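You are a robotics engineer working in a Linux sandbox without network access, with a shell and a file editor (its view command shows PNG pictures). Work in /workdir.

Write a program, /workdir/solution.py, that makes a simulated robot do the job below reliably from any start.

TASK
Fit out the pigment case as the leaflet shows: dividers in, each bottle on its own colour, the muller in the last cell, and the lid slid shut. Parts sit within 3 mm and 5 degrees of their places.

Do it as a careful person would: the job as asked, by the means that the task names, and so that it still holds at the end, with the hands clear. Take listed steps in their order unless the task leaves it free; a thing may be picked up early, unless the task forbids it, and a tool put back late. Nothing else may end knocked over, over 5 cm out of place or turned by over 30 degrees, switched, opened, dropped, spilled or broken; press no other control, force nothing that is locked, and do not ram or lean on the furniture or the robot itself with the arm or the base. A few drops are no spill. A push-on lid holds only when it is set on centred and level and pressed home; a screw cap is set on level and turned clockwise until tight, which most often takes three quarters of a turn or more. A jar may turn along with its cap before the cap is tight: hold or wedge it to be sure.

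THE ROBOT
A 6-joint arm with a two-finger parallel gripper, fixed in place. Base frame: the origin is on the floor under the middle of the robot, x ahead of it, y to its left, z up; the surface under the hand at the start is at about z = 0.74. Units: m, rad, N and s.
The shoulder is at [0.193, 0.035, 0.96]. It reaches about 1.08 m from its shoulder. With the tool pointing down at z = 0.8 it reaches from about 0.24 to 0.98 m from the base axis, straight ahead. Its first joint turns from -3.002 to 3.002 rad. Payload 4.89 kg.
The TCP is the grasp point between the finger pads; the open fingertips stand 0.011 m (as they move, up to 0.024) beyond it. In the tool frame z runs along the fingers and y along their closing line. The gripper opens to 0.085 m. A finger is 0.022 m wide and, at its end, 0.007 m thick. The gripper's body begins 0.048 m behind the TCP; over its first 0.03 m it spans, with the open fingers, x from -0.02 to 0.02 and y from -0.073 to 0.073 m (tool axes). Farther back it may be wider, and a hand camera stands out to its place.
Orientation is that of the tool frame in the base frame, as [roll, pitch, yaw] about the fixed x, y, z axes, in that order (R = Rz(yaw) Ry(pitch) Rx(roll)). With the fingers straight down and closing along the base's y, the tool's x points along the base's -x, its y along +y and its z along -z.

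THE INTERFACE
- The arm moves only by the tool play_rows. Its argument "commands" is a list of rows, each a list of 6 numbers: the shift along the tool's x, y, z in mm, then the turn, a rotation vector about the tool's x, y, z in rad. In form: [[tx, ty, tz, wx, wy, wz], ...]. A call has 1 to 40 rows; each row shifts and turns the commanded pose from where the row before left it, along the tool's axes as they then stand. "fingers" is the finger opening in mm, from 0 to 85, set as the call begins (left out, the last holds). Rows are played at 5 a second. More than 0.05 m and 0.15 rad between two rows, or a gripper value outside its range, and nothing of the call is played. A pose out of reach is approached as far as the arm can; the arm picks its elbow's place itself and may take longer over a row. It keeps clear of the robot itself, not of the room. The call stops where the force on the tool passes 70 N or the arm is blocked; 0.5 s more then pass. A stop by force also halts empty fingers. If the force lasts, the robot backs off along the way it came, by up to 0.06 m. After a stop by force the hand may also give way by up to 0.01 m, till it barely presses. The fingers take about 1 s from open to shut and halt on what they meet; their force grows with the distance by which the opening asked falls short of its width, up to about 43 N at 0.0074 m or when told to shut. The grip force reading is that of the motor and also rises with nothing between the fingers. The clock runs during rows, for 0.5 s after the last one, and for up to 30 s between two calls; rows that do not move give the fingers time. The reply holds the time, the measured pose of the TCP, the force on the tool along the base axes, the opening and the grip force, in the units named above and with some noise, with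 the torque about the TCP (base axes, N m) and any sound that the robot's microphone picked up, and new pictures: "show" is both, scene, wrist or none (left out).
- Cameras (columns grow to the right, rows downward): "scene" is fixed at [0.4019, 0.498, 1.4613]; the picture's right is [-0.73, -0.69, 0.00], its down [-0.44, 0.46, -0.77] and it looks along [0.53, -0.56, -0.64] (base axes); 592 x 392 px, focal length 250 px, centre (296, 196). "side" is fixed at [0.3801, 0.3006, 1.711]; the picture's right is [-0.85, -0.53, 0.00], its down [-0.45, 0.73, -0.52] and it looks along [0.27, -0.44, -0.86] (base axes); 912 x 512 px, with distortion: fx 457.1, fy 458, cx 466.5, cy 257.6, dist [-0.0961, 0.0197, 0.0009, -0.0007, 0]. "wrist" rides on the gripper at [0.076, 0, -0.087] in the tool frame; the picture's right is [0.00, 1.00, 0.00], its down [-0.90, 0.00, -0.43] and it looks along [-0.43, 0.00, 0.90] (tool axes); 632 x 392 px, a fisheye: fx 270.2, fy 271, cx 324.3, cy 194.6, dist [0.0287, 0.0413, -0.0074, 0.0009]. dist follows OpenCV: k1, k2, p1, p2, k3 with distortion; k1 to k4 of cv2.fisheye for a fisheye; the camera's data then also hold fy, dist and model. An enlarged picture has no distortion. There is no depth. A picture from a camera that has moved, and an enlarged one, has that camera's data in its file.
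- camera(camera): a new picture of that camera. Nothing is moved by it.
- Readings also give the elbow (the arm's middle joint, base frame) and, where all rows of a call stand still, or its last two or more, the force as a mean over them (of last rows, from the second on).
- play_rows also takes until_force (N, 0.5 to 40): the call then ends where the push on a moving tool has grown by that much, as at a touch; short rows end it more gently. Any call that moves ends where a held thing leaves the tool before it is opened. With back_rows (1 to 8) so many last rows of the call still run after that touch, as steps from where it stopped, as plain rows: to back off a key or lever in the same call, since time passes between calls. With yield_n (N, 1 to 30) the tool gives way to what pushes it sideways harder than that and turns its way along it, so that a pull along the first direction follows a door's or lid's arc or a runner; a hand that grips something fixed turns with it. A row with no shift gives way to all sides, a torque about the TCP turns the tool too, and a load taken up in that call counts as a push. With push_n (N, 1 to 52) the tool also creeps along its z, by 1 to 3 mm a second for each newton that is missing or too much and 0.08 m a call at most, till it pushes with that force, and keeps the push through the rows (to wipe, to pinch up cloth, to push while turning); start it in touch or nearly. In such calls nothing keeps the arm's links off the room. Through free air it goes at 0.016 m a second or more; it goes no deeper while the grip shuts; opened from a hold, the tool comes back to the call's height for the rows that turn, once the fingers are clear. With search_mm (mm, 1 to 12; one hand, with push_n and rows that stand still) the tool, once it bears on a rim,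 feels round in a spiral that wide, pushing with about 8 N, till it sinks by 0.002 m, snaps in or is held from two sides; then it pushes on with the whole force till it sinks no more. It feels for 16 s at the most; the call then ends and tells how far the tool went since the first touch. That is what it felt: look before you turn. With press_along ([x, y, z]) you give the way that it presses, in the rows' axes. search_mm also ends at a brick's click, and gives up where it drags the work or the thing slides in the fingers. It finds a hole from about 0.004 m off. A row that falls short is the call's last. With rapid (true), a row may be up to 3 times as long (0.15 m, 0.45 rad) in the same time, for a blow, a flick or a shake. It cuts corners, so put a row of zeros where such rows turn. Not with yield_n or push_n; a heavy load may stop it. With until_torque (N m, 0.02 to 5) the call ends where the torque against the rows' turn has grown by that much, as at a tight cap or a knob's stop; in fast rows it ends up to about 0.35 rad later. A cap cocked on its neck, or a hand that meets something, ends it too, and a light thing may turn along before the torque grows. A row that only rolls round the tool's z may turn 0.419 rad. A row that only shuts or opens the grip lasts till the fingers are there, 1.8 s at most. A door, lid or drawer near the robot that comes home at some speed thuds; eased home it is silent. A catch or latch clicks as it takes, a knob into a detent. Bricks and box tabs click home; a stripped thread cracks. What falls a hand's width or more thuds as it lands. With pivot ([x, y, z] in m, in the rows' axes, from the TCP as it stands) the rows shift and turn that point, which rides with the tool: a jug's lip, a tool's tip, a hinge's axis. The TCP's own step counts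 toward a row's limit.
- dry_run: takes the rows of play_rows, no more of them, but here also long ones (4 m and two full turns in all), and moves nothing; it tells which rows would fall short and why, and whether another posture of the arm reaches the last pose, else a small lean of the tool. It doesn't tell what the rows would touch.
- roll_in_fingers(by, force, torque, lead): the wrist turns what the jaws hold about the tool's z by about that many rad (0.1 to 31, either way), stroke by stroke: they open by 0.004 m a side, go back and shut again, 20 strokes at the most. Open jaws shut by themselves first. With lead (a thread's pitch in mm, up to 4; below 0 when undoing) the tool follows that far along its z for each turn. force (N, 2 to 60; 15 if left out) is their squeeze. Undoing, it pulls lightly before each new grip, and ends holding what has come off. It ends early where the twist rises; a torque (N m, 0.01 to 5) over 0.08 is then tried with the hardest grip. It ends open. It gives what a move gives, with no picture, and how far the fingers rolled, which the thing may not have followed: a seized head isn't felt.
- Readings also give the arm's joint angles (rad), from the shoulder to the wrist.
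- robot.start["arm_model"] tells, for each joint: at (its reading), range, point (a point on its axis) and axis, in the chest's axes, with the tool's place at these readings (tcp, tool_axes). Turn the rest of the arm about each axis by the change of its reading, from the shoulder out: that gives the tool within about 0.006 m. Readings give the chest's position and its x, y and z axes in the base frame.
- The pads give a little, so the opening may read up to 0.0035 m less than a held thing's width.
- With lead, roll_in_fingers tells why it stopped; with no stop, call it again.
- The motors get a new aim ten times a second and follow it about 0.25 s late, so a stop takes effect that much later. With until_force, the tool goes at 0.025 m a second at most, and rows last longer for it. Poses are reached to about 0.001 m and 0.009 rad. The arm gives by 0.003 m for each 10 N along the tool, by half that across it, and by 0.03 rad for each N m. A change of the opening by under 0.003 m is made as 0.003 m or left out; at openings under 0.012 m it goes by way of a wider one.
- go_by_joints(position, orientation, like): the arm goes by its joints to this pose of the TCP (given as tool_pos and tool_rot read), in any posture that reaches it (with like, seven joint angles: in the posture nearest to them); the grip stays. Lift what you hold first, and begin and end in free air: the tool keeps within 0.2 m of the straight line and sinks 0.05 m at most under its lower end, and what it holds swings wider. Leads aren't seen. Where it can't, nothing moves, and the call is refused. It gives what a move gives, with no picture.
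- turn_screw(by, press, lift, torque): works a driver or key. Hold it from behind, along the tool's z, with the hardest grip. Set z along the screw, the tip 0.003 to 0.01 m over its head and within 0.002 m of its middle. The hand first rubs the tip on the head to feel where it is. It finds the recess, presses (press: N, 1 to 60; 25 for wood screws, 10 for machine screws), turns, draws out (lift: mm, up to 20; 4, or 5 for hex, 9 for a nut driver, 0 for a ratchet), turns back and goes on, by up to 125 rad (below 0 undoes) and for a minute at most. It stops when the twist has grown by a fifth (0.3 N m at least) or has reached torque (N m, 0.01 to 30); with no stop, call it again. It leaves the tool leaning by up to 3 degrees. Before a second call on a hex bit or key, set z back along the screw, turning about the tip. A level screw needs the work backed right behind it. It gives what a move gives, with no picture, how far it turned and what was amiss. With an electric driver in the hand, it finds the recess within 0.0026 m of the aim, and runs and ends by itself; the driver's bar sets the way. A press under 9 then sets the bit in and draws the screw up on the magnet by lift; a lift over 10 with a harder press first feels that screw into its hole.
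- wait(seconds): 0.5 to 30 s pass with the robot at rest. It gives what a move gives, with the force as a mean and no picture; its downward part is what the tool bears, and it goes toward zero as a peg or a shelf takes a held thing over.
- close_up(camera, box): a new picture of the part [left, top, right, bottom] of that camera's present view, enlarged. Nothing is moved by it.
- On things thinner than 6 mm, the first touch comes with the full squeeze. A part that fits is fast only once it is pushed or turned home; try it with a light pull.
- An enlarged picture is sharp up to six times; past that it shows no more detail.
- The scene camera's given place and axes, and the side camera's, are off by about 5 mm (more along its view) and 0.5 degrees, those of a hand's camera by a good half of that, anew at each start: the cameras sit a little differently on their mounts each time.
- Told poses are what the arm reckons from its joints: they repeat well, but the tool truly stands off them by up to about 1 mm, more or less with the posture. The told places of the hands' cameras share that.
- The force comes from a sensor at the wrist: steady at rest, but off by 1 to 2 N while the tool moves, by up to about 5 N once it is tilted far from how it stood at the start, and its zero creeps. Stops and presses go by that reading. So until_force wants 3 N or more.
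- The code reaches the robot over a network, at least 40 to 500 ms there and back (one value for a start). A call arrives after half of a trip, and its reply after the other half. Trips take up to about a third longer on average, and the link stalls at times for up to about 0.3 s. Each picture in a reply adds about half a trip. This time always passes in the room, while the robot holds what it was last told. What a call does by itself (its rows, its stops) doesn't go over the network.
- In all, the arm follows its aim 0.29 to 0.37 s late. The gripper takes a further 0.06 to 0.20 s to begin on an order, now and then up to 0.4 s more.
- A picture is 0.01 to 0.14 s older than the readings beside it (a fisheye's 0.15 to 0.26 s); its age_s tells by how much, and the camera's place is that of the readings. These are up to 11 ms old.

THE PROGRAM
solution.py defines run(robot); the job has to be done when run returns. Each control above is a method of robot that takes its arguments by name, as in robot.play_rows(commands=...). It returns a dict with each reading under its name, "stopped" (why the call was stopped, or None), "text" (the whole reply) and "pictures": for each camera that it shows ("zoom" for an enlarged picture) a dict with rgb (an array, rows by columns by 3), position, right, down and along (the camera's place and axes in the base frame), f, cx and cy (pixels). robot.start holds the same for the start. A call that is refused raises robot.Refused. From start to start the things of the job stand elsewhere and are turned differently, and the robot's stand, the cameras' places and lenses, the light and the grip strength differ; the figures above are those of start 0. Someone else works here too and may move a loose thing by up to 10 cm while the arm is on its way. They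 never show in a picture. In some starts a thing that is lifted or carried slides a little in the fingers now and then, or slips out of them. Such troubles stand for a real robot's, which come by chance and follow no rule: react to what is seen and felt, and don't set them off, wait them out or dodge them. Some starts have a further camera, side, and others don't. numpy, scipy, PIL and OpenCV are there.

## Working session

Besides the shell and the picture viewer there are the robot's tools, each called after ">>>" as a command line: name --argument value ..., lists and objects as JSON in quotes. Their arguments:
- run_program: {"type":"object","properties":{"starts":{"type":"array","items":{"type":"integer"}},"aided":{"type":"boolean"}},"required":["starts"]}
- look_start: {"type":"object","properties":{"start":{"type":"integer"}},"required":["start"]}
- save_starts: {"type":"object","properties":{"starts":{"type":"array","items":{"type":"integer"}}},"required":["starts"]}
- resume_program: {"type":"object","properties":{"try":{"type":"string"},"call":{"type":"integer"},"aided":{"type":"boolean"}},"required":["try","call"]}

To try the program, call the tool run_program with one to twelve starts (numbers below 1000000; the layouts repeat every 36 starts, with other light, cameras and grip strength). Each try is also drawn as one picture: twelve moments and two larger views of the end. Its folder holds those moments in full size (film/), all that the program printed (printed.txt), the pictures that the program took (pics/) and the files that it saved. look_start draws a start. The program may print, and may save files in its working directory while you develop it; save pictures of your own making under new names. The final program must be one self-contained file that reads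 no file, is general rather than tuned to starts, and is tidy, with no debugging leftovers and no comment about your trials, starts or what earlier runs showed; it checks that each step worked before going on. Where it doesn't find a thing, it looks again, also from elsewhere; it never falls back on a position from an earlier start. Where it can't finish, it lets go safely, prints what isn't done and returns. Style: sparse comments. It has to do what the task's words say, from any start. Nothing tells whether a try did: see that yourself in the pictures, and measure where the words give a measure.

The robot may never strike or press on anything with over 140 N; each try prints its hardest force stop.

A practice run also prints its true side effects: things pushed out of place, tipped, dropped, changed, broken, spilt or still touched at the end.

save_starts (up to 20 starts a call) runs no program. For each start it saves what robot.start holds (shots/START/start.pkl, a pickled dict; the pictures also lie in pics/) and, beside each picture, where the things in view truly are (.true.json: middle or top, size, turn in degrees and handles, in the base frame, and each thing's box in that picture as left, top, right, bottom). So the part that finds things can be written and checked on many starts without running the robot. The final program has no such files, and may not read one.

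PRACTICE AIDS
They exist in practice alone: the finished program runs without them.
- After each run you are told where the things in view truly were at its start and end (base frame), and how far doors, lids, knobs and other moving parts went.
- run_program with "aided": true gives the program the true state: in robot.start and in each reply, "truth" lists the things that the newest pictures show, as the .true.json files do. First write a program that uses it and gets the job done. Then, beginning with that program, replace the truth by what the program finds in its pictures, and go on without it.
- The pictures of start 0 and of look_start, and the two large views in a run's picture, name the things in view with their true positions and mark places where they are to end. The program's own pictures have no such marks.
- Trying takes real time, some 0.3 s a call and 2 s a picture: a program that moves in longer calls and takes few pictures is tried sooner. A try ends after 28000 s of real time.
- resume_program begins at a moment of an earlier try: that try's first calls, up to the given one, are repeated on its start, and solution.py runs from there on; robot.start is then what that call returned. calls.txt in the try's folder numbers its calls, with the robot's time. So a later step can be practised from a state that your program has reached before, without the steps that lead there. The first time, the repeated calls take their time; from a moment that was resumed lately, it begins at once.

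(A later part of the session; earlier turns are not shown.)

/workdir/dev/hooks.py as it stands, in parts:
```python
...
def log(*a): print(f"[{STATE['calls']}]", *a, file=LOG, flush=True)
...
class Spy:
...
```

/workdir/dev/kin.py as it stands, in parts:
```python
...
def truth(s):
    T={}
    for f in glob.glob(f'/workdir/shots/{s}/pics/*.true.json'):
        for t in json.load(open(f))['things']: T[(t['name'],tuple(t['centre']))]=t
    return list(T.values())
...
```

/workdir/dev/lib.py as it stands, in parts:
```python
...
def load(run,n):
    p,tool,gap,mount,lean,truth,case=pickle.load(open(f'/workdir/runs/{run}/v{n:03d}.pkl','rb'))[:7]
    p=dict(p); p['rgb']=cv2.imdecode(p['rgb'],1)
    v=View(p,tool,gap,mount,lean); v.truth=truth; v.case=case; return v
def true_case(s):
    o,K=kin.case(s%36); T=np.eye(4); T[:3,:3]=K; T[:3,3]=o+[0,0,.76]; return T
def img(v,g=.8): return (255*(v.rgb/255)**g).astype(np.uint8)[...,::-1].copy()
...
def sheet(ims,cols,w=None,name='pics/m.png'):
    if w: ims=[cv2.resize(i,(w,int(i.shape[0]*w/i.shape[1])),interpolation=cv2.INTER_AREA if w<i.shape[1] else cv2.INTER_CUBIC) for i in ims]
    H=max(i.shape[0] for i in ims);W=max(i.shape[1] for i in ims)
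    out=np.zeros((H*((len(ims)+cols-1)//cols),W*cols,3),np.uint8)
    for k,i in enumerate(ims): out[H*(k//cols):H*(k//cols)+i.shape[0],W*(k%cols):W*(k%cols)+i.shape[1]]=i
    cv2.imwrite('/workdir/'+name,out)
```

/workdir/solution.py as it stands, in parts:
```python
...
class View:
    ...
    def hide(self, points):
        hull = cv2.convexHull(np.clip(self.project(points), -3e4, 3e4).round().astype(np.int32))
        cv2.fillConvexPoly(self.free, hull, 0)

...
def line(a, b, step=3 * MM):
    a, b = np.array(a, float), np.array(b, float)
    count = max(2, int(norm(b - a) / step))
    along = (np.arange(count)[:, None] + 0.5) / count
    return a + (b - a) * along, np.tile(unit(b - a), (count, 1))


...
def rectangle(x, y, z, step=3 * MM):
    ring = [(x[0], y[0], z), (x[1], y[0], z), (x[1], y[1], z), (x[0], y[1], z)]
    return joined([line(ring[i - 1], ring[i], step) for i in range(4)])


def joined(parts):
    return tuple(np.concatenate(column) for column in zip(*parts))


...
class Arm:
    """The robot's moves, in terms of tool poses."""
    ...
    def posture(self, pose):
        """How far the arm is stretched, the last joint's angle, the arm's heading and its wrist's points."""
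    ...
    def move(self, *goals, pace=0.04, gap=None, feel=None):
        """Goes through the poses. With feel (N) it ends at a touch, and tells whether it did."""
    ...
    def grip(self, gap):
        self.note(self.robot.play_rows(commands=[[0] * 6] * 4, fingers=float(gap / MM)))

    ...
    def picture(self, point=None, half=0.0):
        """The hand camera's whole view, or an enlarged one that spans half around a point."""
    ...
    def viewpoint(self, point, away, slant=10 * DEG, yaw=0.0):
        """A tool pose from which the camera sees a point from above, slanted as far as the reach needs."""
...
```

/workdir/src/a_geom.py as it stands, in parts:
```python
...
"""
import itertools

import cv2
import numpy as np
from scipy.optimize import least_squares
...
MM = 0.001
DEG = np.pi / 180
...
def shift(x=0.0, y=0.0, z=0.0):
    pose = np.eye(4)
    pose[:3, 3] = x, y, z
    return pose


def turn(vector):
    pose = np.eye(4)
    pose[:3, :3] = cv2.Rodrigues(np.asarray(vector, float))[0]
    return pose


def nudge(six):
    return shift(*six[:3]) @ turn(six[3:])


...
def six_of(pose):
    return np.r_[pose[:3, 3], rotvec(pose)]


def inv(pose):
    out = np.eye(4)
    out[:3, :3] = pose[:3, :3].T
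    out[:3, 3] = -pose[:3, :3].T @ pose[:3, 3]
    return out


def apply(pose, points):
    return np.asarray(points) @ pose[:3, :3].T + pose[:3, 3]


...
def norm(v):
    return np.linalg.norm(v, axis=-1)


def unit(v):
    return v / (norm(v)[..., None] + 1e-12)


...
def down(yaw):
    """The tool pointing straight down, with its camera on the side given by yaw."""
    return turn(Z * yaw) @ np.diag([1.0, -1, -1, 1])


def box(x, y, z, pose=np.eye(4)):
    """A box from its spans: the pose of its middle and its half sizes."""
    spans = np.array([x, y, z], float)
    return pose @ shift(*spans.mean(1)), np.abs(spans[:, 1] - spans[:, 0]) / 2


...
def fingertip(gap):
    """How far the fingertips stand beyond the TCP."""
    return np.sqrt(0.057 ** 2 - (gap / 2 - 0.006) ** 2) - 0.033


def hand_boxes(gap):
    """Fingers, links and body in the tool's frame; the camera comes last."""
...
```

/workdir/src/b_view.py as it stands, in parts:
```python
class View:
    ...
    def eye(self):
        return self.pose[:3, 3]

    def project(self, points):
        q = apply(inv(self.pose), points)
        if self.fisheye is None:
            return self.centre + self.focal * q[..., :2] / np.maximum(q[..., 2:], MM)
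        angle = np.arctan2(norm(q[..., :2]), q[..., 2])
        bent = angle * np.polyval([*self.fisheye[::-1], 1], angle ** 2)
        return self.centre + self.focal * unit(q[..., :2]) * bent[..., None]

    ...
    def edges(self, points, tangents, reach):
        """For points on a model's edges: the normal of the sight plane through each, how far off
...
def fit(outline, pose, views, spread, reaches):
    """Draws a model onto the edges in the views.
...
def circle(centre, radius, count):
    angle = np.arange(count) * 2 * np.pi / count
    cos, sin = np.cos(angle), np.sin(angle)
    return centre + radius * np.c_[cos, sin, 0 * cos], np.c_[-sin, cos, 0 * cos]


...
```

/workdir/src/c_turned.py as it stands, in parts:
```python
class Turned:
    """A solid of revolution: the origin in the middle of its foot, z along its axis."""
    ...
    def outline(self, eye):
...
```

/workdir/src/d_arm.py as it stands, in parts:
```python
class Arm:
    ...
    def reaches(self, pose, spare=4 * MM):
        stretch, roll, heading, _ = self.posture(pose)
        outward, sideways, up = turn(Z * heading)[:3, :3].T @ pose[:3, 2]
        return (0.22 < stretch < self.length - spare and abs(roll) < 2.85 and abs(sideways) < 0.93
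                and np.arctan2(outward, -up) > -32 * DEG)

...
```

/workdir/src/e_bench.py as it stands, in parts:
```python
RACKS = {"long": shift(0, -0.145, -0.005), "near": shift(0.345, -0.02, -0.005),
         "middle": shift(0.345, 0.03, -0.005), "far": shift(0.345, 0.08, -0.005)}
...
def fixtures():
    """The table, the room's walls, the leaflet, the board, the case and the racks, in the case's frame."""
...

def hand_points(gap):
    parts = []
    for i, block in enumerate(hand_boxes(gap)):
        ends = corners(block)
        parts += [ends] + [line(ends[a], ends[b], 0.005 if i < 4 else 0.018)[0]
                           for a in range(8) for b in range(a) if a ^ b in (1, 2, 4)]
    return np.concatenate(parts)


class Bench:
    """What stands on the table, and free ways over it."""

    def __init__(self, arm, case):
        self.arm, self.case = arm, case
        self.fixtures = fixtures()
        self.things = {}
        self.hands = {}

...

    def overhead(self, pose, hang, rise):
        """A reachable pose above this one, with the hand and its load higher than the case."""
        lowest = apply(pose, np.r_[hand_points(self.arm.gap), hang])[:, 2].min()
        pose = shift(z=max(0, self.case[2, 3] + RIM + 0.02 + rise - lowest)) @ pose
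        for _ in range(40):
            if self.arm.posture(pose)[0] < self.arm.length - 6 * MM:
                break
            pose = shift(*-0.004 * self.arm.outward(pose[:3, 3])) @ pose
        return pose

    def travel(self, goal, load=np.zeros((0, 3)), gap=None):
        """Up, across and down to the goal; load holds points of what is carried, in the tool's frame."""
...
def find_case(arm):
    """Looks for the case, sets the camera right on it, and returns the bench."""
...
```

View /workdir/pics/m.png

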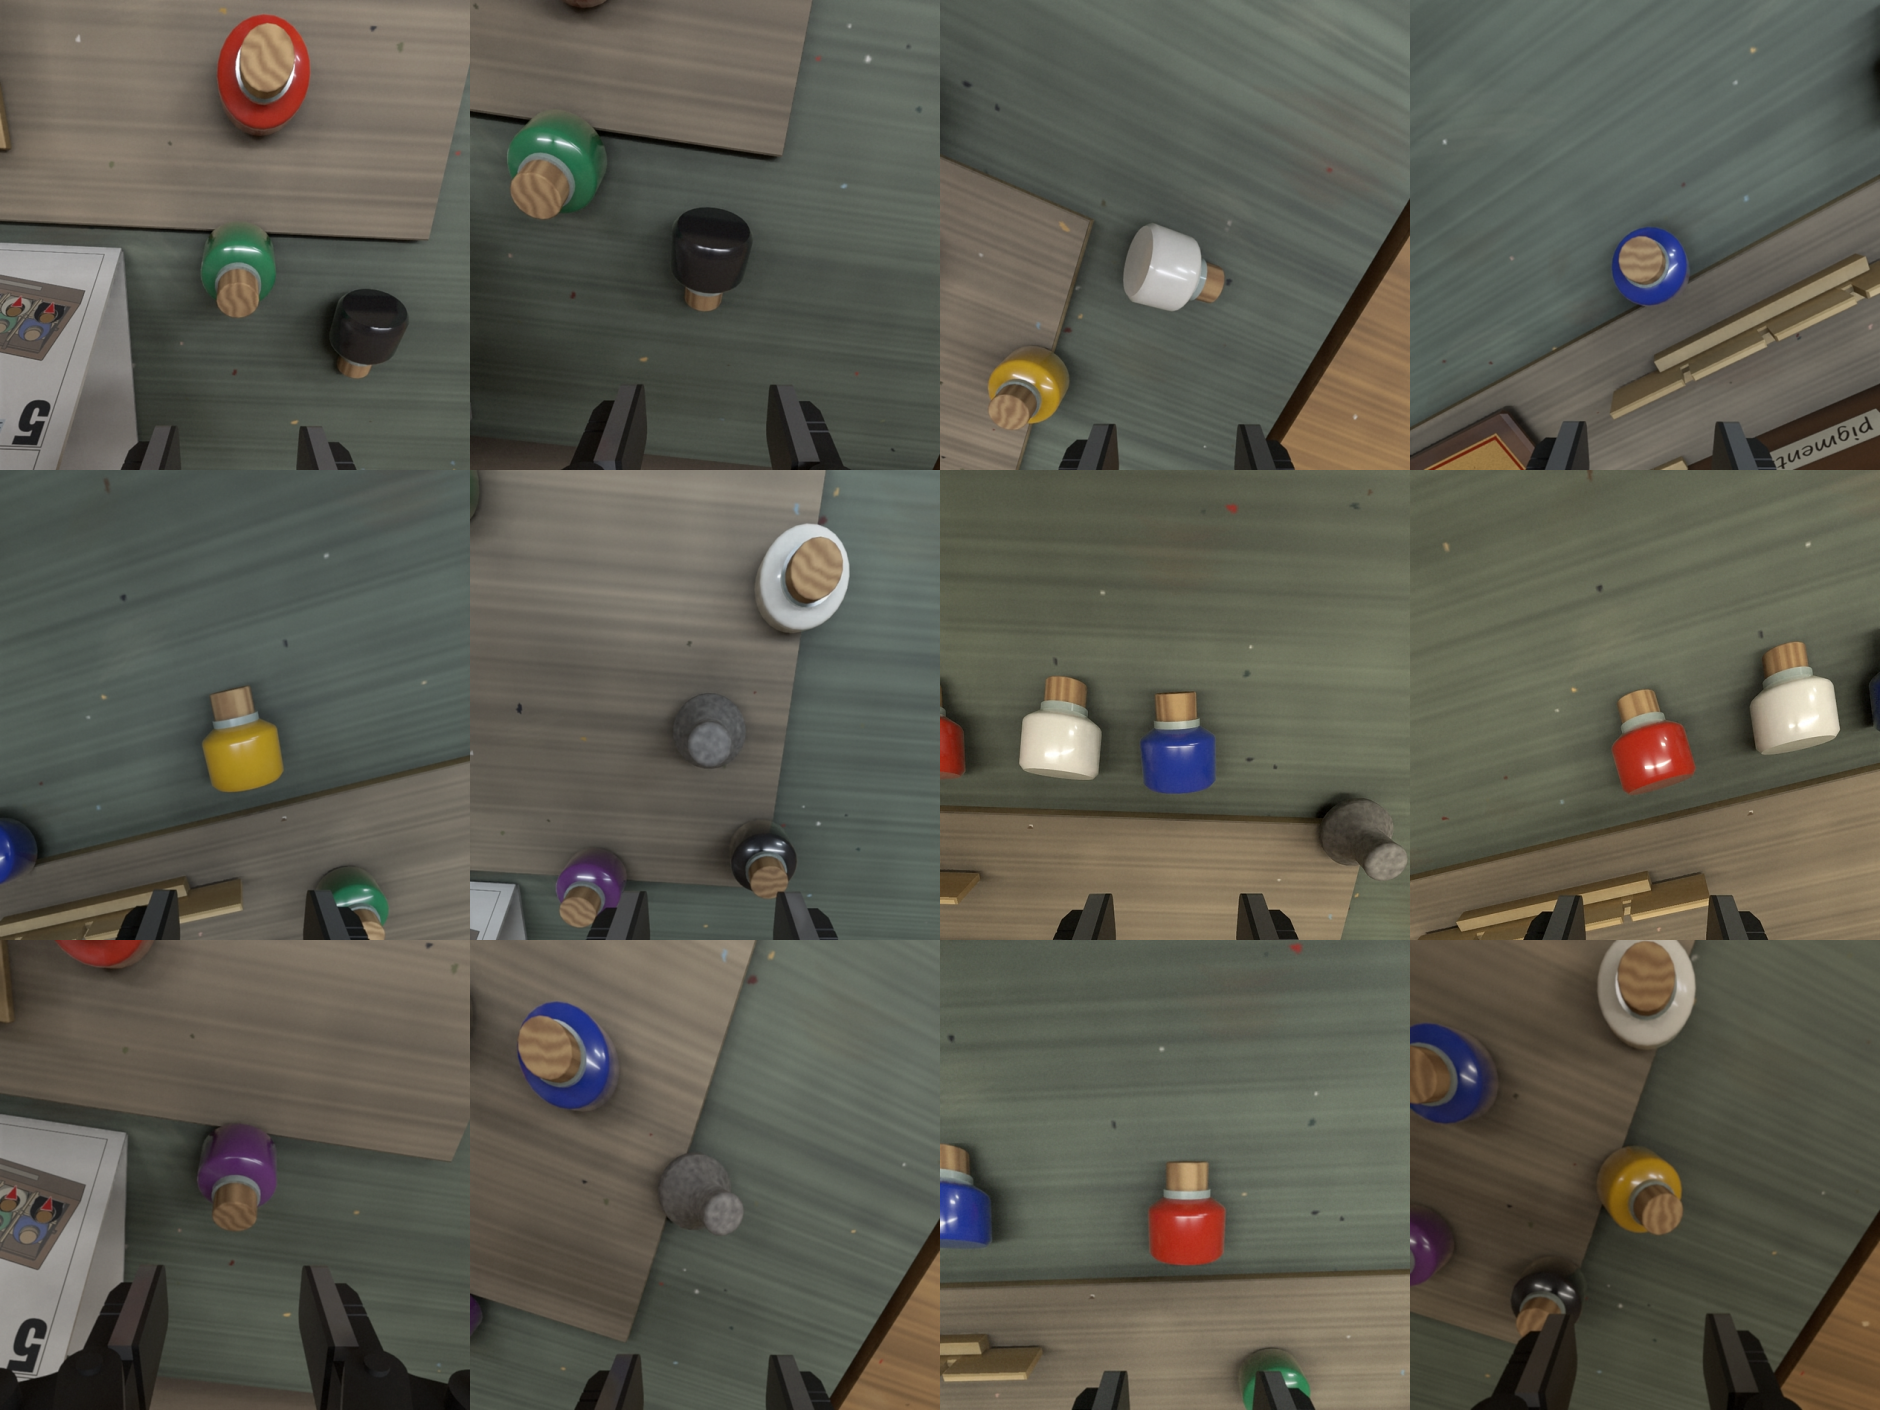

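```bash
cd /workdir && cat > dev/t4.py <<'EOF'
exec(open('dev/lib.py').read())
# refine the bottle's profile on lying bottles
def truth_pose(t,az): return shift(*t['centre'])@turn(Z*az)@turn(Y*t['tilt']*DEG)@shift(z=-.026)
mk=lambda x:[(0,0),(x[0],0),(22,x[1]),(22,x[2]),(x[3],x[4]),(x[5],x[6]),(x[5],x[7]),(x[8],x[7]),(x[9],x[10]),(x[11],52),(0,52)]
x=np.array([20,2.5,26,19.5,30,12.5,33,37.5,11.25,11.25,51,10.5])
S=Turned(mk(x),(7,))
items=[]
for s,n,name in [(0,16,'chalk'),(2,14,'yellow'),(5,13,'ultra'),(5,15,'cinn'),(5,17,'chalk'),(19,14,'cinn'),(9,13,'mala'),(0,14,'mala'),(9,17,'violet'),(29,13,'yellow'),(2,13,'ultra')]:
    v=load(f'010_start{s}',n); t=[t for t in kin.truth(s) if t['name'].startswith(name)][0]
    r=max([fit(S.outline,truth_pose(t,az),[v],[.001]*3+[.1,.1,1e-4],(4,2,1)) for az in np.arange(0,6.28,.26)],key=lambda r:r[1])
    items.append([v,r[0],t]); print(s,name,t['tilt'],round(r[1],2),(apply(r[0],Z*.026)-t['centre'])*1000,np.arccos(r[0][2,2])/DEG)
def cost(x):
    S=Turned(mk(x),(5,7)); e=[]
    for v,pose,_ in items:
        p,t=S.outline(apply(inv(pose),v.eye)); n,mi,st=v.edges(apply(pose,p),t@pose[:3,:3].T,.0015); e+=list(mi[st>.03])
    return np.mean(np.log1p((np.array(e)/.0003)**2))
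for st in (1,.5,.5,.25,.25,.25):
    for i in range(len(x)): x=min([x+np.eye(len(x))[i]*d for d in (0,-st,st)],key=cost)
    for it in items: it[1],sh=fit(Turned(mk(x),(5,7)).outline,it[1],[it[0]],[.001]*3+[.1,.1,1e-4],(1.5,1))
    print(x,cost(x))
ims=[]
for v,pose,t in items:
    print(t['tilt'],(apply(pose,Z*.026)-t['centre'])*1000,np.arccos(pose[2,2])/DEG)
    c=v.project(apply(pose,Z*.026)).astype(int); im=cv2.resize(img(v)[c[1]-90:c[1]+90,c[0]-90:c[0]+90],None,fx=2,fy=2,interpolation=cv2.INTER_CUBIC)
    for u in v.project(apply(pose,Turned(mk(x),(5,7)).outline(apply(inv(pose),v.eye))[0])): cv2.circle(im,tuple((((u-c+90)*2+.5)*16).astype(int)),10,(255,0,255),-1,cv2.LINE_AA,4)
    ims.append(im)
sheet(ims[:8],4)
EOF
python3 dev/t4.py
```

```text
0 chalk 113 0.78 [0.88 0.32 0.86] 112.1168458691694
2 yellow 92 0.94 [ 0.87  0.01 -0.23] 91.64318275800696
5 ultra 92 0.61 [ 0.48 -0.45  0.03] 91.97518273849857
5 cinn 113 0.62 [ 0.82  0.28 -1.67] 116.49289542032506
5 chalk 113 0.86 [ 0.03  0.39 -0.7 ] 115.32389584689963
19 cinn 92 0.82 [ 0.86  0.4  -0.24] 91.75485063694772
9 mala 113 0.65 [ 1.41  0.67 -0.47] 115.11122672737184
0 mala 21 0.83 [0.99 0.15 0.67] 20.99852290320552
9 violet 21 0.87 [0.93 0.05 0.85] 20.420952755019414
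29 yellow 22 0.91 [0.76 1.4  0.85] 22.493335257858888
2 ultra 20 0.77 [ 0.51 -0.57 -0.33] 20.991126986440026
[20.    2.5  26.   19.5  30.   13.5  34.   37.5  11.25 11.25 51.    9.5 ] 0.6489481573471276
[20.    3.   26.   19.5  30.   13.5  34.   37.5  11.25 11.25 51.   10.  ] 0.6095789942396022
[20.    3.   26.   19.   29.5  13.5  34.   37.5  11.25 11.25 51.5  10.  ] 0.5678134576015754
[20.    3.25 26.25 18.75 29.5  13.25 34.   37.75 11.25 11.25 51.5   9.75] 0.4931966373684297
[19.75  3.   26.25 18.75 29.5  13.25 34.   37.75 11.25 11.25 51.5   9.75] 0.4949035069560002
[19.75  3.   26.25 18.75 29.5  13.25 34.   37.75 11.25 11.25 51.5  10.  ] 0.4950554790150592
113 [0.7  0.41 0.39] 114.64820157326572
92 [ 1.29 -0.03 -0.72] 92.88081959520714
92 [ 0.32 -0.01  0.  ] 90.48972439039723
113 [ 1.17  0.57 -0.51] 114.3377047597929
113 [ 0.2   0.36 -0.15] 114.02825391385355
92 [ 1.87  0.27 -3.37] 92.66077334186097
113 [ 1.07 -0.03 -0.62] 114.58841008720496
21 [1.01 0.19 0.38] 20.481997531721717
21 [0.74 0.18 0.98] 20.336111320741825
22 [0.65 1.24 0.96] 22.467983914237912
20 [ 0.68 -0.58 -2.22] 21.561992882057787
```

View /workdir/pics/m.png

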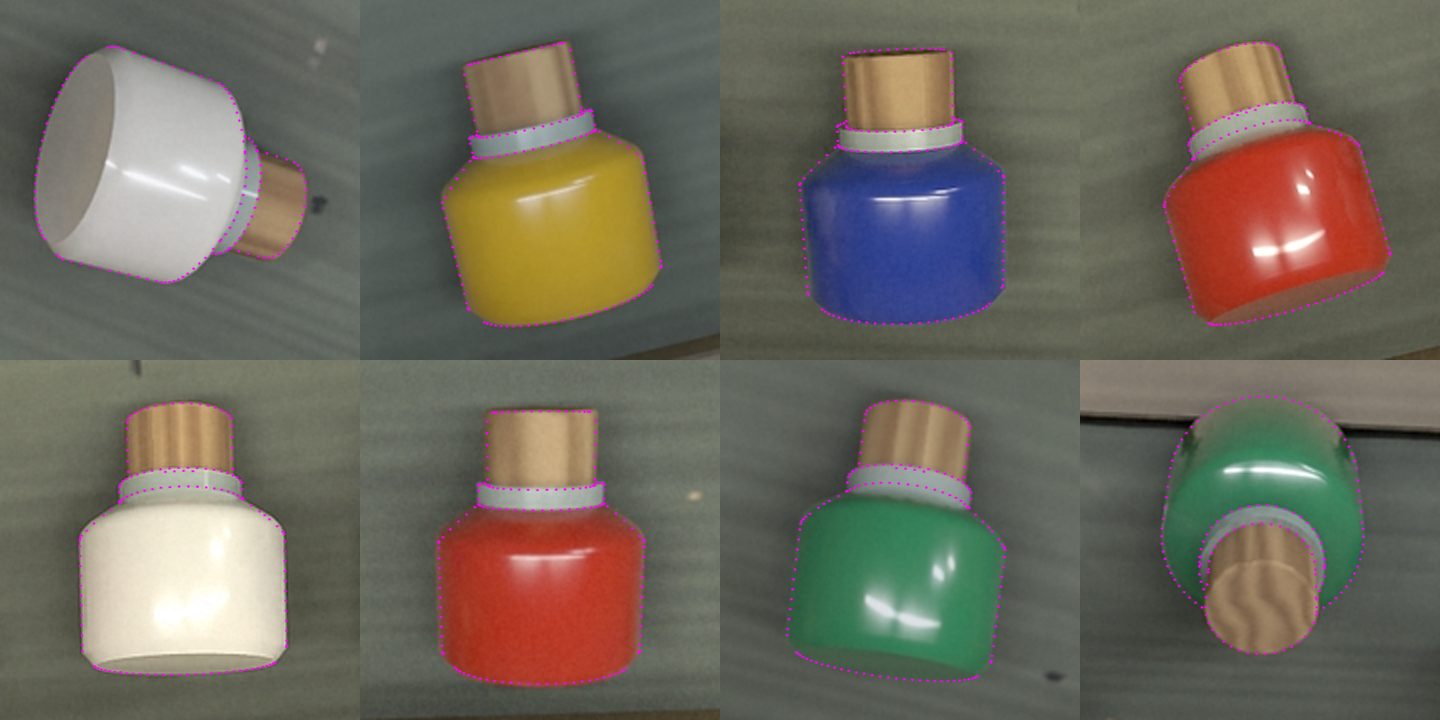

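```bash
cd /workdir && git init -q 2>/dev/null; rm src/c_turned.py; cat > src/c_shapes.py <<'EOF'


class Grasp(NamedTuple):
    """Where the tool stands in a part's frame, how wide the part is there, and how little that is liked."""
    pose: np.ndarray
    width: float
    cost: float


def pinch(tip, tilt, width, cost, yaw=0.0, depth=0.0):
    """A grasp from above, tilted about the closing line, with the fingertips depth beyond a point."""
    return Grasp(shift(*tip) @ down(yaw) @ turn(Y * tilt * DEG) @ shift(z=depth - fingertip(width)), width, cost)


class Turned:
    """A solid of revolution: the origin in the middle of its foot, z along its axis."""
    turns = [turn(Z * angle * DEG) for angle in range(0, 360, 15)]
    middle = Z * 0.026

    def __init__(self, profile, seams, waist):
        self.radius, self.height = np.array(profile, float).T * MM
        self.seams = seams
        self.slope = unit(np.c_[np.diff(self.height), -np.diff(self.radius)])
        self.skin = np.concatenate([circle(Z * h, r, 16)[0] for r, h in zip(self.radius, self.height) if r])
        self.grasps = [pinch((x, 0, 0.039 + 0.011 * np.sin(abs(tilt) * DEG)), tilt, 0.022, abs(tilt) / 12 + 150 * abs(x))
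                       for tilt in range(-32, 33, 8) for x in (0, -0.004, 0.004)]
        self.grasps += [pinch(Z * waist, side * tilt, 2 * self.width(waist), 4, depth=0.3 * self.width(waist))
                        for tilt in range(35, 120, 5) for side in (-1, 1)]

    def width(self, height):
        return np.interp(height, self.height + np.arange(len(self.height)) * 1e-9, self.radius, 0, 0)

    def distance(self, points):
        flat, profile = np.c_[norm(points[:, :2]), points[:, 2]], np.c_[self.radius, self.height]
        run, off = np.diff(profile, axis=0), flat[:, None] - profile[:-1]
        share = np.clip((off * run).sum(-1) / norm(run) ** 2, 0, 1)
        return norm(off - share[..., None] * run).min(1) * np.where(flat[:, 0] < self.width(flat[:, 1]), -1, 1)

    def unhidden(self, points, eye):
        ray = points[:, None] + unit(eye - points)[:, None] * np.arange(0.002, 0.05, 0.003)[:, None]
        return (norm(ray[..., :2]) > self.width(ray[..., 2]) - 0.2 * MM).all(1)

    def outline(self, eye):
        away, bearing = np.hypot(*eye[:2]) + 1e-9, np.arctan2(eye[1], eye[0])
        lift = self.slope[:, 1] * (eye[2] - self.height[:-1]) - self.slope[:, 0] * self.radius[:-1]
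        parts = []
        for i in range(1, len(self.radius) - 1):
            points, tangents = circle(Z * self.height[i], self.radius[i], int(self.radius[i] / 0.3 / MM))
            toward = points[:, :2] @ eye[:2] / self.radius[i]
            below, above = (self.slope[k, 0] * toward + lift[k] > 0 for k in (i - 1, i))
            keep = below | above if i in self.seams else below ^ above
            parts.append((points[keep], tangents[keep]))
            if abs(lift[i]) < self.slope[i, 0] * away and self.height[i + 1] - self.height[i] > 3 * MM:
                for side in (-1, 1):
                    limb = turn(Z * (bearing + side * np.arccos(-lift[i] / self.slope[i, 0] / away)))[:3, 0]
                    a, b = (limb * self.radius[k] + Z * self.height[k] for k in (i, i + 1))
                    parts.append(line(a, b, 2 * MM / max(norm(np.cross(unit(b - a), unit(eye - a))), 0.1)))
        points, tangents = joined(parts)
        keep = self.unhidden(points, eye)
        return points[keep], tangents[keep]


class Sawn:
    """A wooden part of prisms, each given by its corners (x, z; counterclockwise) and its width in y."""

    def __init__(self, prisms, grasps, turns, marks=()):
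        self.grasps, self.turns, self.blocks = grasps, [turn(Z * angle * DEG) for angle in turns], []
        edges = [(*mark, Z, Z) for mark in marks]
        for polygon, width in prisms:
            ring, half = np.insert(np.array(polygon, float), 1, 0, 1) * MM, Y * width * MM / 2
            faces = unit(np.cross(Y, np.roll(ring, -1, 0) - ring))
            self.blocks.append(box(*np.c_[ring.min(0) - half, ring.max(0) + half]))
            for i, point in enumerate(ring):
                edges.append((*line(point - half, point + half, min(3, width / 4) * MM), faces[i], faces[i - 1]))
                edges += [(*line(ring[i - 1] + side, point + side), faces[i - 1], side) for side in (-half, half)]
        self.points, self.tangents, *self.faces = joined([np.broadcast_arrays(*edge) for edge in edges])
        self.skin, self.middle = self.points[::3], self.blocks[0][0][:3, 3]

    def distance(self, points):
        return np.min([distance(block, points) for block in self.blocks], 0)

    def outline(self, eye):
        keep = np.any([((eye - self.points) * face).sum(1) > 0 for face in self.faces], 0)
        return self.points[keep], self.tangents[keep]


def divider(half, corners_between, spots):
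    grasps = [pinch((x * MM, 0, 0.022), tilt, 0.005, cost + abs(tilt) / 10)
              for x, cost in spots for tilt in range(-55, 56, 5)]
    return Sawn([(corners_between, 5)], grasps, (0, 180))


BOTTLE = Turned([(0, 0), (19.8, 0), (22, 3), (22, 26), (19, 29.5), (13, 34), (13, 38), (11, 38), (11.3, 51.3),
                 (10.6, 52), (0, 52)], seams=(5, 7, 8), waist=0.016)
MULLER = Turned([(0, 0), (20.3, 0), (22, 4.8), (21.8, 12.3), (11, 26), (11.2, 50.3), (8.5, 52), (0, 52)],
                seams=(), waist=0.036)
LONG = divider(107, [(-107, 0), (107, 0), (107, 34)]
               + [(x + dx, z) for x in (53, 0, -53) for dx, z in ((3, 34), (3, 17), (-3, 17), (-3, 34))] + [(-107, 34)],
               [(-26, 0), (26, 0.3), (-80, 3)])
SHORT = divider(54, [(-54, 0), (-3, 0), (-3, 17), (3, 17), (3, 0), (54, 0), (54, 34), (-54, 34)],
                [(-20, 0), (20, 0.3), (-42, 1)])
LID = Sawn([([(-111, -3), (111, -3), (111, 3), (-111, 3)], 108), ([(69, 3), (85, 3), (85, 23), (69, 23)], 40)],
           [pinch((0.077, 0, 0.0055 + 0.011 * np.sin(abs(tilt) * DEG)), tilt, 0.016, abs(tilt) / 10, yaw * DEG)
            for tilt in range(-40, 41, 5) for yaw in (-90, 90)],
           (0,), [rectangle((-0.095, 0.055), (-0.0425, 0.0425), 0.003)])
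EOF
python3 - <<'EOF'
import re
s=open('/workdir/src/a_geom.py').read()
s=s.replace("import itertools\n","import itertools\nfrom functools import lru_cache\nfrom typing import NamedTuple\n")
open('/workdir/src/a_geom.py','w').write(s)
s=open('/workdir/src/e_bench.py').read()
s=s.replace('''def hand_points(gap):
    parts = []
    for i, block in enumerate(hand_boxes(gap)):''','''@lru_cache(maxsize=None)
def hand_points(gap_mm):
    parts = []
    for i, block in enumerate(hand_boxes(gap_mm * MM)):''')
a=s.index('class Bench:'); b=s.index('    def overhead')
s=s[:a]+'''class Part:
    """A loose part: where it is (None while unknown or held), and its home in the case's frame."""

    def __init__(self, name, shape, home):
        self.name, self.shape, self.home = name, shape, home
        self.pose = None

    @property
    def middle(self):
        return apply(self.pose, self.shape.middle)


class Bench:
    """What stands on the table, and free ways over it."""

    def __init__(self, arm, case):
        self.arm, self.case = arm, case
        self.fixtures = fixtures()
        self.parts = []

    def gaps(self, points, ignore=None):
        local = apply(inv(self.case), points)
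        gaps = np.min([distance(block, local) for block in self.fixtures], 0)
        for part in self.parts:
            if part.pose is not None and part is not ignore:
                near = norm(points - part.middle) < 0.16
                gaps[near] = np.minimum(gaps[near], part.shape.distance(apply(inv(part.pose), points[near])))
        return gaps

    def clearance(self, pose, gap, ignore=None):
        """The least room that the hand and the wrist have."""
        gaps = self.gaps(np.r_[self.arm.posture(pose)[3], apply(pose, hand_points(round(gap / MM)))], ignore)
        return min(gaps[:5].min() - 0.075, gaps[5:].min())

'''+s[b:]
s=s.replace("hand_points(self.arm.gap)","hand_points(round(self.arm.gap / MM))")
open('/workdir/src/e_bench.py','w').write(s)
EOF
cat > dev/e3.py <<'EOF'
def rel(bench,pose): return six_of(inv(bench.case)@pose)*1000
def run(robot):
    arm=Arm(Spy(robot)); bench=find_case(arm); K=bench.case
    for name,shape,rack,home,gx in (('long',LONG,'long',np.eye(4),-.026),('s1',SHORT,'near',shift(.053)@turn(-Z*90*DEG),-.02)):
        part=Part(name,shape,home); part.pose=K@RACKS[rack]@turn(Z*np.pi); 
        if name=='long': part.home=turn(Z*np.pi)
        bench.travel(arm.viewpoint(part.middle,0.22,25*DEG),gap=0.03)
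        v=arm.picture(part.middle,0.13)
        p,sh=fit(shape.outline,part.pose,[v],[.01,.003,.001,.05,.005,.02],(6,3,1.5,1)); log('seen',six_of(inv(part.pose)@p)*1000,sh)
        G=pinch((gx,0,.022),0,.005,0).pose
        bench.travel(p@G@shift(z=-.04),gap=0.022)
        v=arm.picture(part.middle,0.12)
        p,sh=fit(shape.outline,p,[v],[.005,.003,.001,.005,.005,.02],(3,1.5,1)); log('seen',six_of(inv(part.pose)@p)*1000,sh)
        d=six_of(inv(part.pose)@p); p=part.pose@nudge(d*[1,1,0,0,0,1])
        log(arm.move(p@G,feel=5)); arm.grip(0); log('gap',arm.gap,arm.force)
        held=inv(arm.pose)@p
        arm.move(shift(z=.03)@arm.aim,pace=.01)
        goal=K@part.home@inv(held)
        bench.travel(shift(z=.073)@goal,apply(held,shape.skin))
        for k in range(2):
            v=arm.picture(apply(arm.pose@held,[0.03,0,.02]),0.12)
            p,sh=fit(shape.outline,arm.pose@held,[v],[.003,.001,.001,.003,.003,.01],(3,1.5,1,.6)); log('held',six_of(inv(held)@inv(arm.pose)@p)*1000,sh,six_of(G@inv(arm.pose)@p)*1000)
            held=inv(arm.pose)@p
            v.hide(apply(p,shape.skin))
            c,sh=fit(case_outline,K,[v],[.002,.002,.0005,.002,.002,.01],(3,1.5,1)); log('case',rel(bench,c),sh,'part vs home',six_of(inv(c@part.home)@p)*1000)
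            goal=c@part.home@inv(held)
            if k==0:
                arm.move(shift(z=.076)@goal@turn([.012,.012,.012])); arm.move(shift(z=.072)@goal); log('err',six_of(inv(shift(z=.072)@goal)@arm.pose)*1000)
        t=arm.move(shift(z=-.003)@goal,feel=4,pace=.02); log('touch',t,six_of(inv(goal)@arm.pose)*1000,arm.force,arm.torque)
        arm.picture(apply(arm.pose@held,[0.03,0,.02]),0.12)
        if arm.pose[2,3]-goal[2,3]>.01: return
        arm.grip(.016); arm.move(shift(z=.09)@arm.aim)
        bench.travel(arm.viewpoint(K[:3,3],0.24)); arm.picture(K[:3,3],.14)
EOF
cat > dev/mk.sh <<'EOF'
#!/bin/bash
cd /workdir; cat src/*.py dev/hooks.py $1 > solution.py && python3 -c "import ast;ast.parse(open('solution.py').read())"
EOF
chmod +x dev/mk.sh; dev/mk.sh dev/e3.py; python3 -c "exec(open('dev/lib.py').read()); print(len(LONG.points), len(LID.points), len(BOTTLE.grasps))"
```

```text
450 700 61
```

>>> run_program --starts '[4]' --aided true

```text
start 4: the program ran to its end; ended at 123 s after 54 calls; force stops 0; side effects: none; picture: runs/011_start4/film.png
truly, at the start (base frame, m): long divider middle [0.554, -0.17, 0.772], turned -90.0 degrees; short divider middle [0.779, -0.515, 0.772], turned -90.0 degrees; short divider middle [0.729, -0.515, 0.772], turned -90.0 degrees; short divider middle [0.679, -0.515, 0.772], turned -90.0 degrees; ultramarine bottle middle [0.604, 0.012, 0.778], turned -159.0 degrees; malachite bottle middle [0.644, 0.143, 0.778], turned 177.0 degrees; yellow ochre bottle middle [0.538, -0.024, 0.778], turned -4.0 degrees; cinnabar bottle middle [0.488, -0.233, 0.771], turned -135.0 degrees; vine black bottle middle [0.512, 0.103, 0.778], turned -35.0 degrees; chalk white bottle middle [0.794,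 0.194, 0.778], turned 152.0 degrees; violet earth bottle middle [0.759, 0.085, 0.778], turned -90.0 degrees; stone muller middle [0.449, 0.195, 0.757], turned -58.0 degrees; sliding lid middle [0.579, -0.46, 0.773], turned -90.0 degrees
truly, at the end (base frame, m): long divider middle [0.699, -0.169, 0.777], turned -90.0 degrees; short divider middle [0.779, -0.515, 0.772], turned -90.0 degrees; short divider middle [0.729, -0.515, 0.772], turned -90.0 degrees; short divider middle [0.699, -0.222, 0.777], turned 0.0 degrees; ultramarine bottle middle [0.604, 0.012, 0.778], turned -159.0 degrees; malachite bottle middle [0.644, 0.143, 0.778], turned 177.0 degrees; yellow ochre bottle middle [0.538, -0.024, 0.778], turned -4.0 degrees; cinnabar bottle middle [0.488, -0.233, 0.771], turned -135.0 degrees; vine black bottle middle [0.512, 0.103, 0.778], turned -35.0 degrees; chalk white bottle middle [0.794, 0.194, 0.778], turned 152.0 degrees; violet earth bottle middle [0.759, 0.085, 0.778], turned -90.0 degrees; stone muller middle [0.449, 0.195, 0.757], turned -58.0 degrees; sliding lid middle [0.579, -0.46, 0.773], turned -90.0 degrees; pigment case middle [0.699, -0.17, 0.79], turned -90.0 degrees; pigment case work board middle [0.659, -0.2, 0.752], turned -90.0 degrees; pigment case leaflet middle [0.919, -0.2, 0.873], turned -90.0 degrees
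```

```bash
cd /workdir && sed -n '19,$p' runs/011_start4/log.txt | cut -c1-190; python3 -c "
exec(open('dev/lib.py').read())
sheet([img(load('011_start4',n),.8) for n in (10,11,13,14,16,17,19,21)],4,470)
"
```

```text
[18] view 9
[19]    . play_rows 25 {'fingers': 30.0} [0.5458, -0.1663, 0.8913] F [-0.16, 0.25, -0.1] T [-0.04, -0.01, -0.01] g 0.03 0.1 
[20] view 10
[20] seen [ 0.07  0.13 -0.71 -6.95 -0.87  0.25] 0.7800596356391907
[21]    . play_rows 21 {'fingers': 22.0} [0.5539, -0.1946, 0.8398] F [-0.28, -0.01, 0.1] T [-0.02, -0.03, 0.01] g 0.022 0.2 
[22] view 11
[22] seen [ 0.06 -0.22 -1.24 -6.23  0.08  1.29] 0.8200188279151917
[23]    . play_rows 7 {'until_force': 5} [0.5546, -0.1954, 0.8009] F [-0.31, -0.24, 0.35] T [0.02, -0.06, 0.01] g 0.022 0.0 
[23] False
[24]    . play_rows 4 {'fingers': 0.0} [0.5546, -0.1954, 0.8009] F [-0.33, -0.2, 0.51] T [0.04, -0.03, 0.01] g 0.0048 36.7 
[24] gap 0.0048 [-0.33 -0.2   0.51]
[25]    . play_rows 6 {} [0.5547, -0.1951, 0.831] F [-0.18, -0.14, -0.24] T [0.01, -0.01, -0.01] g 0.0048 37.0 
[26]    . play_rows 23 {} [0.7, -0.1953, 0.8795] F [-0.32, 0.02, -0.01] T [-0.02, -0.01, 0.02] g 0.0048 36.2 
[27] view 12
[27] held [-0.19  0.22 -0.37 -0.17 -0.31 -1.29] 0.8311331272125244 [-0.02  0.06 -0.51  2.9   2.22  0.85]
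[27] case [-0.11 -0.24  0.11  1.01  1.98  0.58] 0.9159701466560364 part vs home [-0.15 -0.71 73.12  0.85  1.68 -0.58]
[28]    . play_rows 3 {} [0.6993, -0.1947, 0.8827] F [-0.42, 0.04, -0.55] T [-0.03, -0.03, 0.01] g 0.0048 36.4 
[29]    . play_rows 3 {} [0.6997, -0.1953, 0.8784] F [-0.12, -0.12, -0.13] T [0.02, -0.02, 0.02] g 0.0048 36.5 
[29] err [-0.21  0.36 -0.06  0.84 -2.68  0.58]
[30] view 13
[30] held [ 0.17 -0.3  -0.43 -0.01 -1.35  0.1 ] 0.8385034799575806 [ 0.15 -0.23 -0.94  2.88  0.87  0.95]
[30] case [-0.09 -0.1   0.29  1.07  1.38  0.76] 0.90625 part vs home [-0.05 -0.56 71.38  0.89  0.72 -0.66]
[31]    . play_rows 10 {'until_force': 4} [0.6996, -0.1949, 0.8059] F [-0.59, 0.08, 2.41] T [0.14, -0.01, 0.03] g 0.0048 36.0 
[31] touch False [0.28 0.41 1.1  0.89 1.28 0.67] [-0.59  0.08  2.41] [ 0.14 -0.01  0.03]
[32] view 14
[33]    . play_rows 4 {'fingers': 16.0} [0.6997, -0.1951, 0.8043] F [-0.3, -0.04, 0.75] T [0.01, -0.01, 0.02] g 0.016 0.2 
[34]    . play_rows 9 {} [0.6993, -0.1943, 0.8943] F [-0.26, -0.19, -0.01] T [-0.01, -0.01, 0.01] g 0.016 0.0 
[35]    . play_rows 17 {} [0.7328, -0.1785, 0.9092] F [-0.33, -0.32, -0.16] T [0.04, -0.03, 0.0] g 0.016 0.1 
[36] view 15
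[37]    . play_rows 15 {'fingers': 30.0} [0.6724, -0.5085, 0.8909] F [-0.36, 0.01, -0.13] T [-0.01, -0.08, 0.02] g 0.03 0.1 
[38] view 16
[38] seen [  0.03  -0.31  -0.12 -28.98   0.81  -1.06] 0.770905613899231
[39]    . play_rows 18 {'fingers': 22.0} [0.6778, -0.534, 0.8401] F [-0.28, -0.1, 0.09] T [0.01, -0.03, 0.01] g 0.022 0.1 
[40] view 17
[40] seen [ -0.54  -0.44   0.69 -29.42   1.02   0.07] 0.8064516186714172
[41]    . play_rows 7 {'until_force': 5} [0.6802, -0.534, 0.8008] F [-0.1, -0.16, 0.26] T [0.03, 0.01, 0.02] g 0.022 0.2 
[41] False
[42]    . play_rows 4 {'fingers': 0.0} [0.6802, -0.5339, 0.8008] F [-0.11, -0.09, 0.39] T [0.0, 0.01, 0.02] g 0.0048 36.6 
[42] gap 0.0048 [-0.11 -0.09  0.39]
[43]    . play_rows 6 {} [0.6803, -0.5337, 0.8309] F [-0.2, -0.05, -0.36] T [0.02, 0.01, -0.01] g 0.0048 36.1 
[44]    . play_rows 30 {} [0.7194, -0.222, 0.8786] F [-0.12, -0.09, 0.14] T [0.0, -0.01, 0.01] g 0.0048 36.9 
[45] view 18
[45] held [-0.36  0.33 -0.2   0.99 -0.18 -1.84] 0.7543790936470032 [-1.1   0.06 -0.2   1.87  1.35 -1.93]
[45] case [0.03 0.01 0.33 0.22 0.29 0.01] 0.8988326787948608 part vs home [-0.84 -0.32 72.23 -4.97  2.59 -2.4 ]
[46]    . play_rows 3 {} [0.7192, -0.2223, 0.8825] F [-0.32, -0.02, -0.11] T [-0.02, -0.05, 0.0] g 0.0048 35.9 
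[47]    . play_rows 3 {} [0.7182, -0.2219, 0.8786] F [-0.3, -0.02, -0.07] T [0.01, -0.04, 0.02] g 0.0048 36.1 
[47] err [ 0.49  0.13 -0.28  0.03  0.4   1.4 ]
[48] view 19
[48] held [-0.42 -0.49 -0.51  0.32 -0.72  0.25] 0.7241379022598267 [-1.53 -0.43 -0.71  2.19  0.63 -1.68]
[48] case [-0.25  0.22  0.39  0.51  0.36 -0.07] 0.896944522857666 part vs home [ 0.26 -0.39 71.72  0.43 -1.41 -1.07]
[49]    . play_rows 10 {'until_force': 4} [0.7184, -0.222, 0.8058] F [-0.93, 0.16, 3.22] T [0.0, -0.04, 0.01] g 0.0048 36.5 ['stopped in row 10: the force on the tool']
[49] touch True [ 0.04  0.26  1.11  0.43 -0.6   1.07] [-0.93  0.16  3.22] [ 0.   -0.04  0.01]
[50] view 20
[51]    . play_rows 4 {'fingers': 16.0} [0.7184, -0.222, 0.8058] F [-0.22, -0.07, 0.24] T [0.01, -0.03, 0.02] g 0.016 0.0 
[52]    . play_rows 9 {} [0.7183, -0.222, 0.8955] F [-0.18, -0.16, -0.17] T [0.01, 0.01, 0.0] g 0.016 0.0 
[53]    . play_rows 9 {} [0.7334, -0.1777, 0.9092] F [-0.37, -0.31, -0.12] T [0.03, -0.07, -0.01] g 0.016 0.1 
[54] view 21
```

View /workdir/pics/m.png

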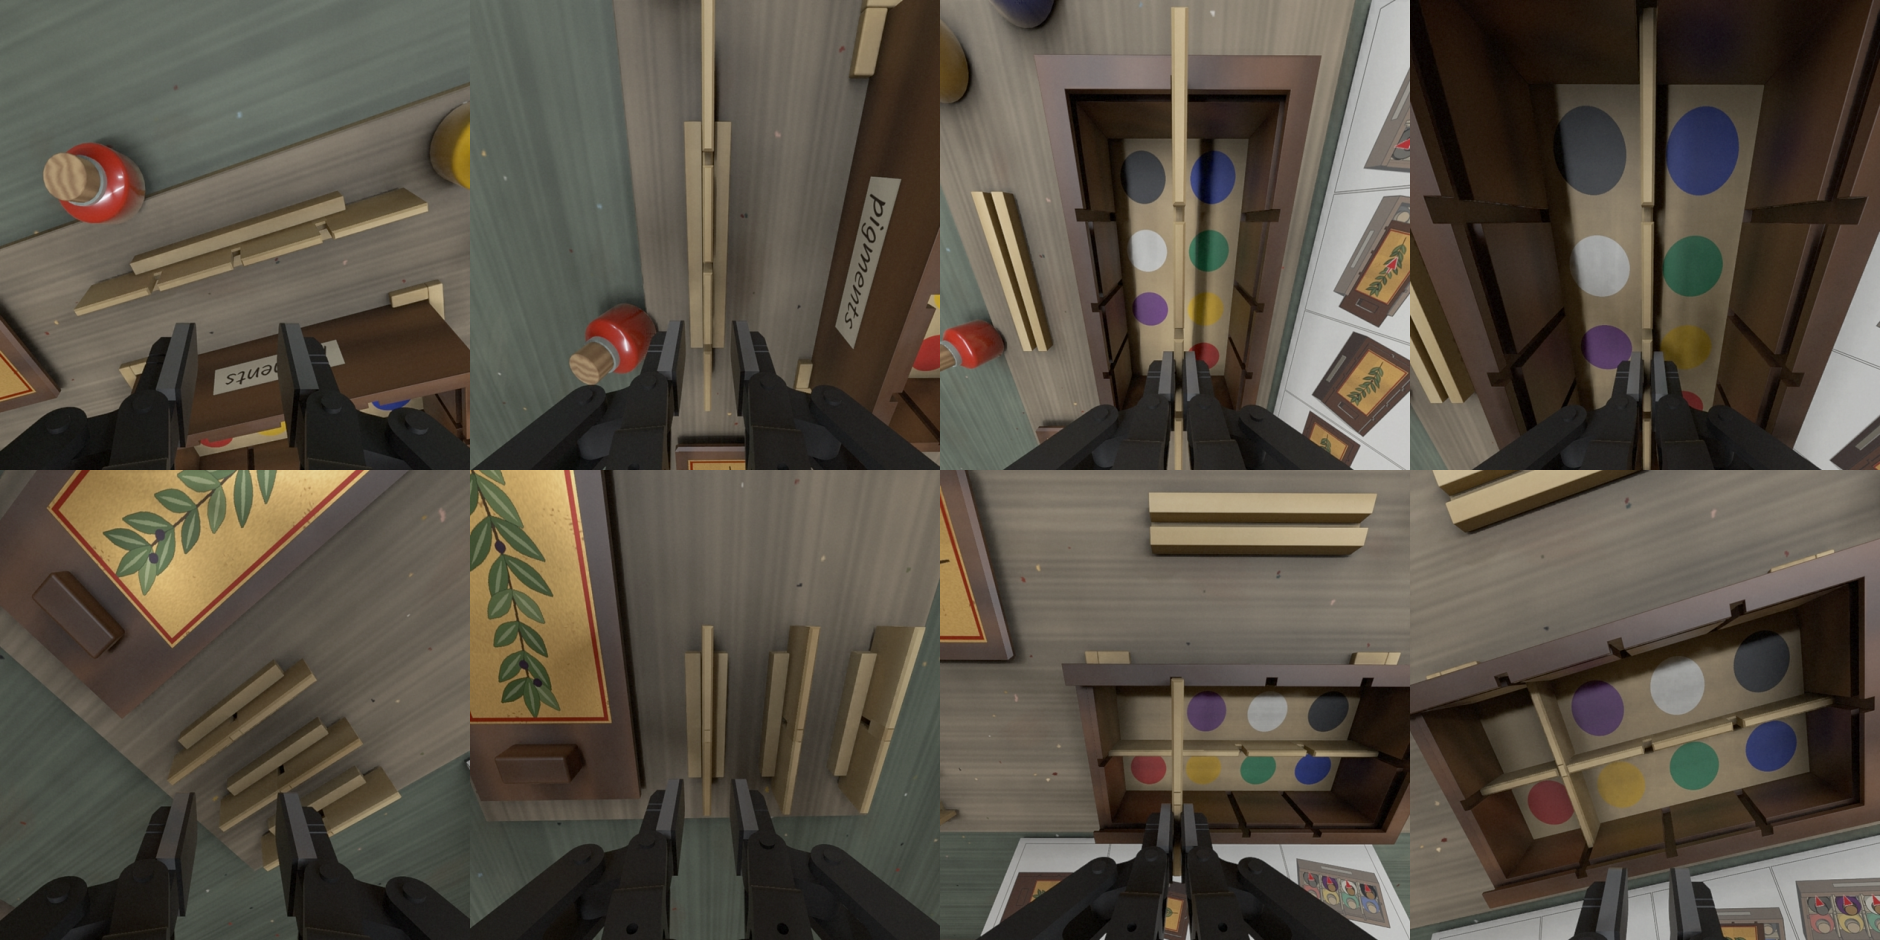

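```bash
cd /workdir && cat >> dev/lib.py <<'EOF'
class Fake:
    def __init__(s,n): s.start=pickle.load(open(f'/workdir/shots/{n}/start.pkl','rb'))
EOF
cat > dev/t5.py <<'EOF'
exec(open('dev/lib.py').read())
seen=set()
for s in range(36):
    K=true_case(s); key=tuple(K[:2,3].round(2))
    if key in seen: continue
    seen.add(key); arm=Arm(Fake(s)); b=Bench(arm,K); out=f'{s} {K[:2,3]} {arm.length:.4f}'
    for rack in ('near','middle','far'):
      for x,z in ((-.042,.022),(-.046,.027)):
        r=None
        for roll in range(0,30):
            ok=[t for t in range(0,66,5) if arm.reaches(p:=K@RACKS[rack]@shift(0,0,z)@turn(X*roll*DEG)@pinch((x,0,0),t,.005,0).pose,.002) and arm.reaches(shift(z=.013)@p,.002) and b.clearance(p,.02)>.001]
            if ok: r=(roll,ok[0]);break
        out+=f' {r}'
      out+=' |'
    print(out)
EOF
python3 dev/t5.py
```

```text
0 [ 0.75 -0.22] 0.8171 (0, 0) (0, 0) | (0, 0) (0, 0) | (0, 5) (0, 5) |
1 [ 0.8  -0.17] 0.8169 (0, 0) (0, 0) | (0, 0) (0, 0) | (0, 15) (0, 15) |
2 [ 0.85 -0.27] 0.8169 (0, 15) (0, 15) | (0, 40) (0, 40) | (18, 35) (17, 35) |
3 [ 0.85 -0.17] 0.8170 (0, 0) (0, 0) | (0, 15) (0, 15) | (0, 45) (0, 45) |
4 [ 0.7  -0.17] 0.8170 (0, 0) (0, 0) | (0, 0) (0, 0) | (0, 0) (0, 0) |
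5 [ 0.8  -0.22] 0.8170 (0, 0) (0, 0) | (0, 5) (0, 5) | (0, 25) (0, 25) |
6 [ 0.48 -0.58] 0.8169 (0, 0) (0, 0) | (0, 0) (0, 0) | (0, 0) (0, 0) |
7 [ 0.75 -0.17] 0.8169 (0, 0) (0, 0) | (0, 0) (0, 0) | (0, 0) (0, 0) |
8 [ 0.7  -0.12] 0.8170 (0, 0) (0, 0) | (0, 0) (0, 0) | (0, 0) (0, 0) |
9 [ 0.52 -0.61] 0.8171 (0, 0) (0, 0) | (0, 0) (0, 0) | (0, 10) (0, 10) |
10 [ 0.85 -0.12] 0.8170 (0, 0) (0, 0) | (0, 5) (0, 5) | (0, 30) (0, 30) |
12 [ 0.75 -0.27] 0.8171 (0, 0) (0, 0) | (0, 5) (0, 0) | (0, 15) (0, 15) |
19 [ 0.7  -0.22] 0.8171 (0, 0) (0, 0) | (0, 0) (0, 0) | (0, 0) (0, 0) |
23 [0.54 0.44] 0.8169 (0, 0) (0, 0) | (0, 0) (0, 0) | (0, 0) (0, 0) |
28 [0.65 0.55] 0.8170 (0, 0) (0, 0) | (0, 0) (0, 0) | (0, 20) (0, 20) |
29 [ 0.9  -0.07] 0.8170 (0, 0) (0, 0) | (0, 20) (0, 15) | (8, 35) (7, 40) |
30 [ 0.8  -0.12] 0.8171 (0, 0) (0, 0) | (0, 0) (0, 0) | (0, 5) (0, 5) |
```

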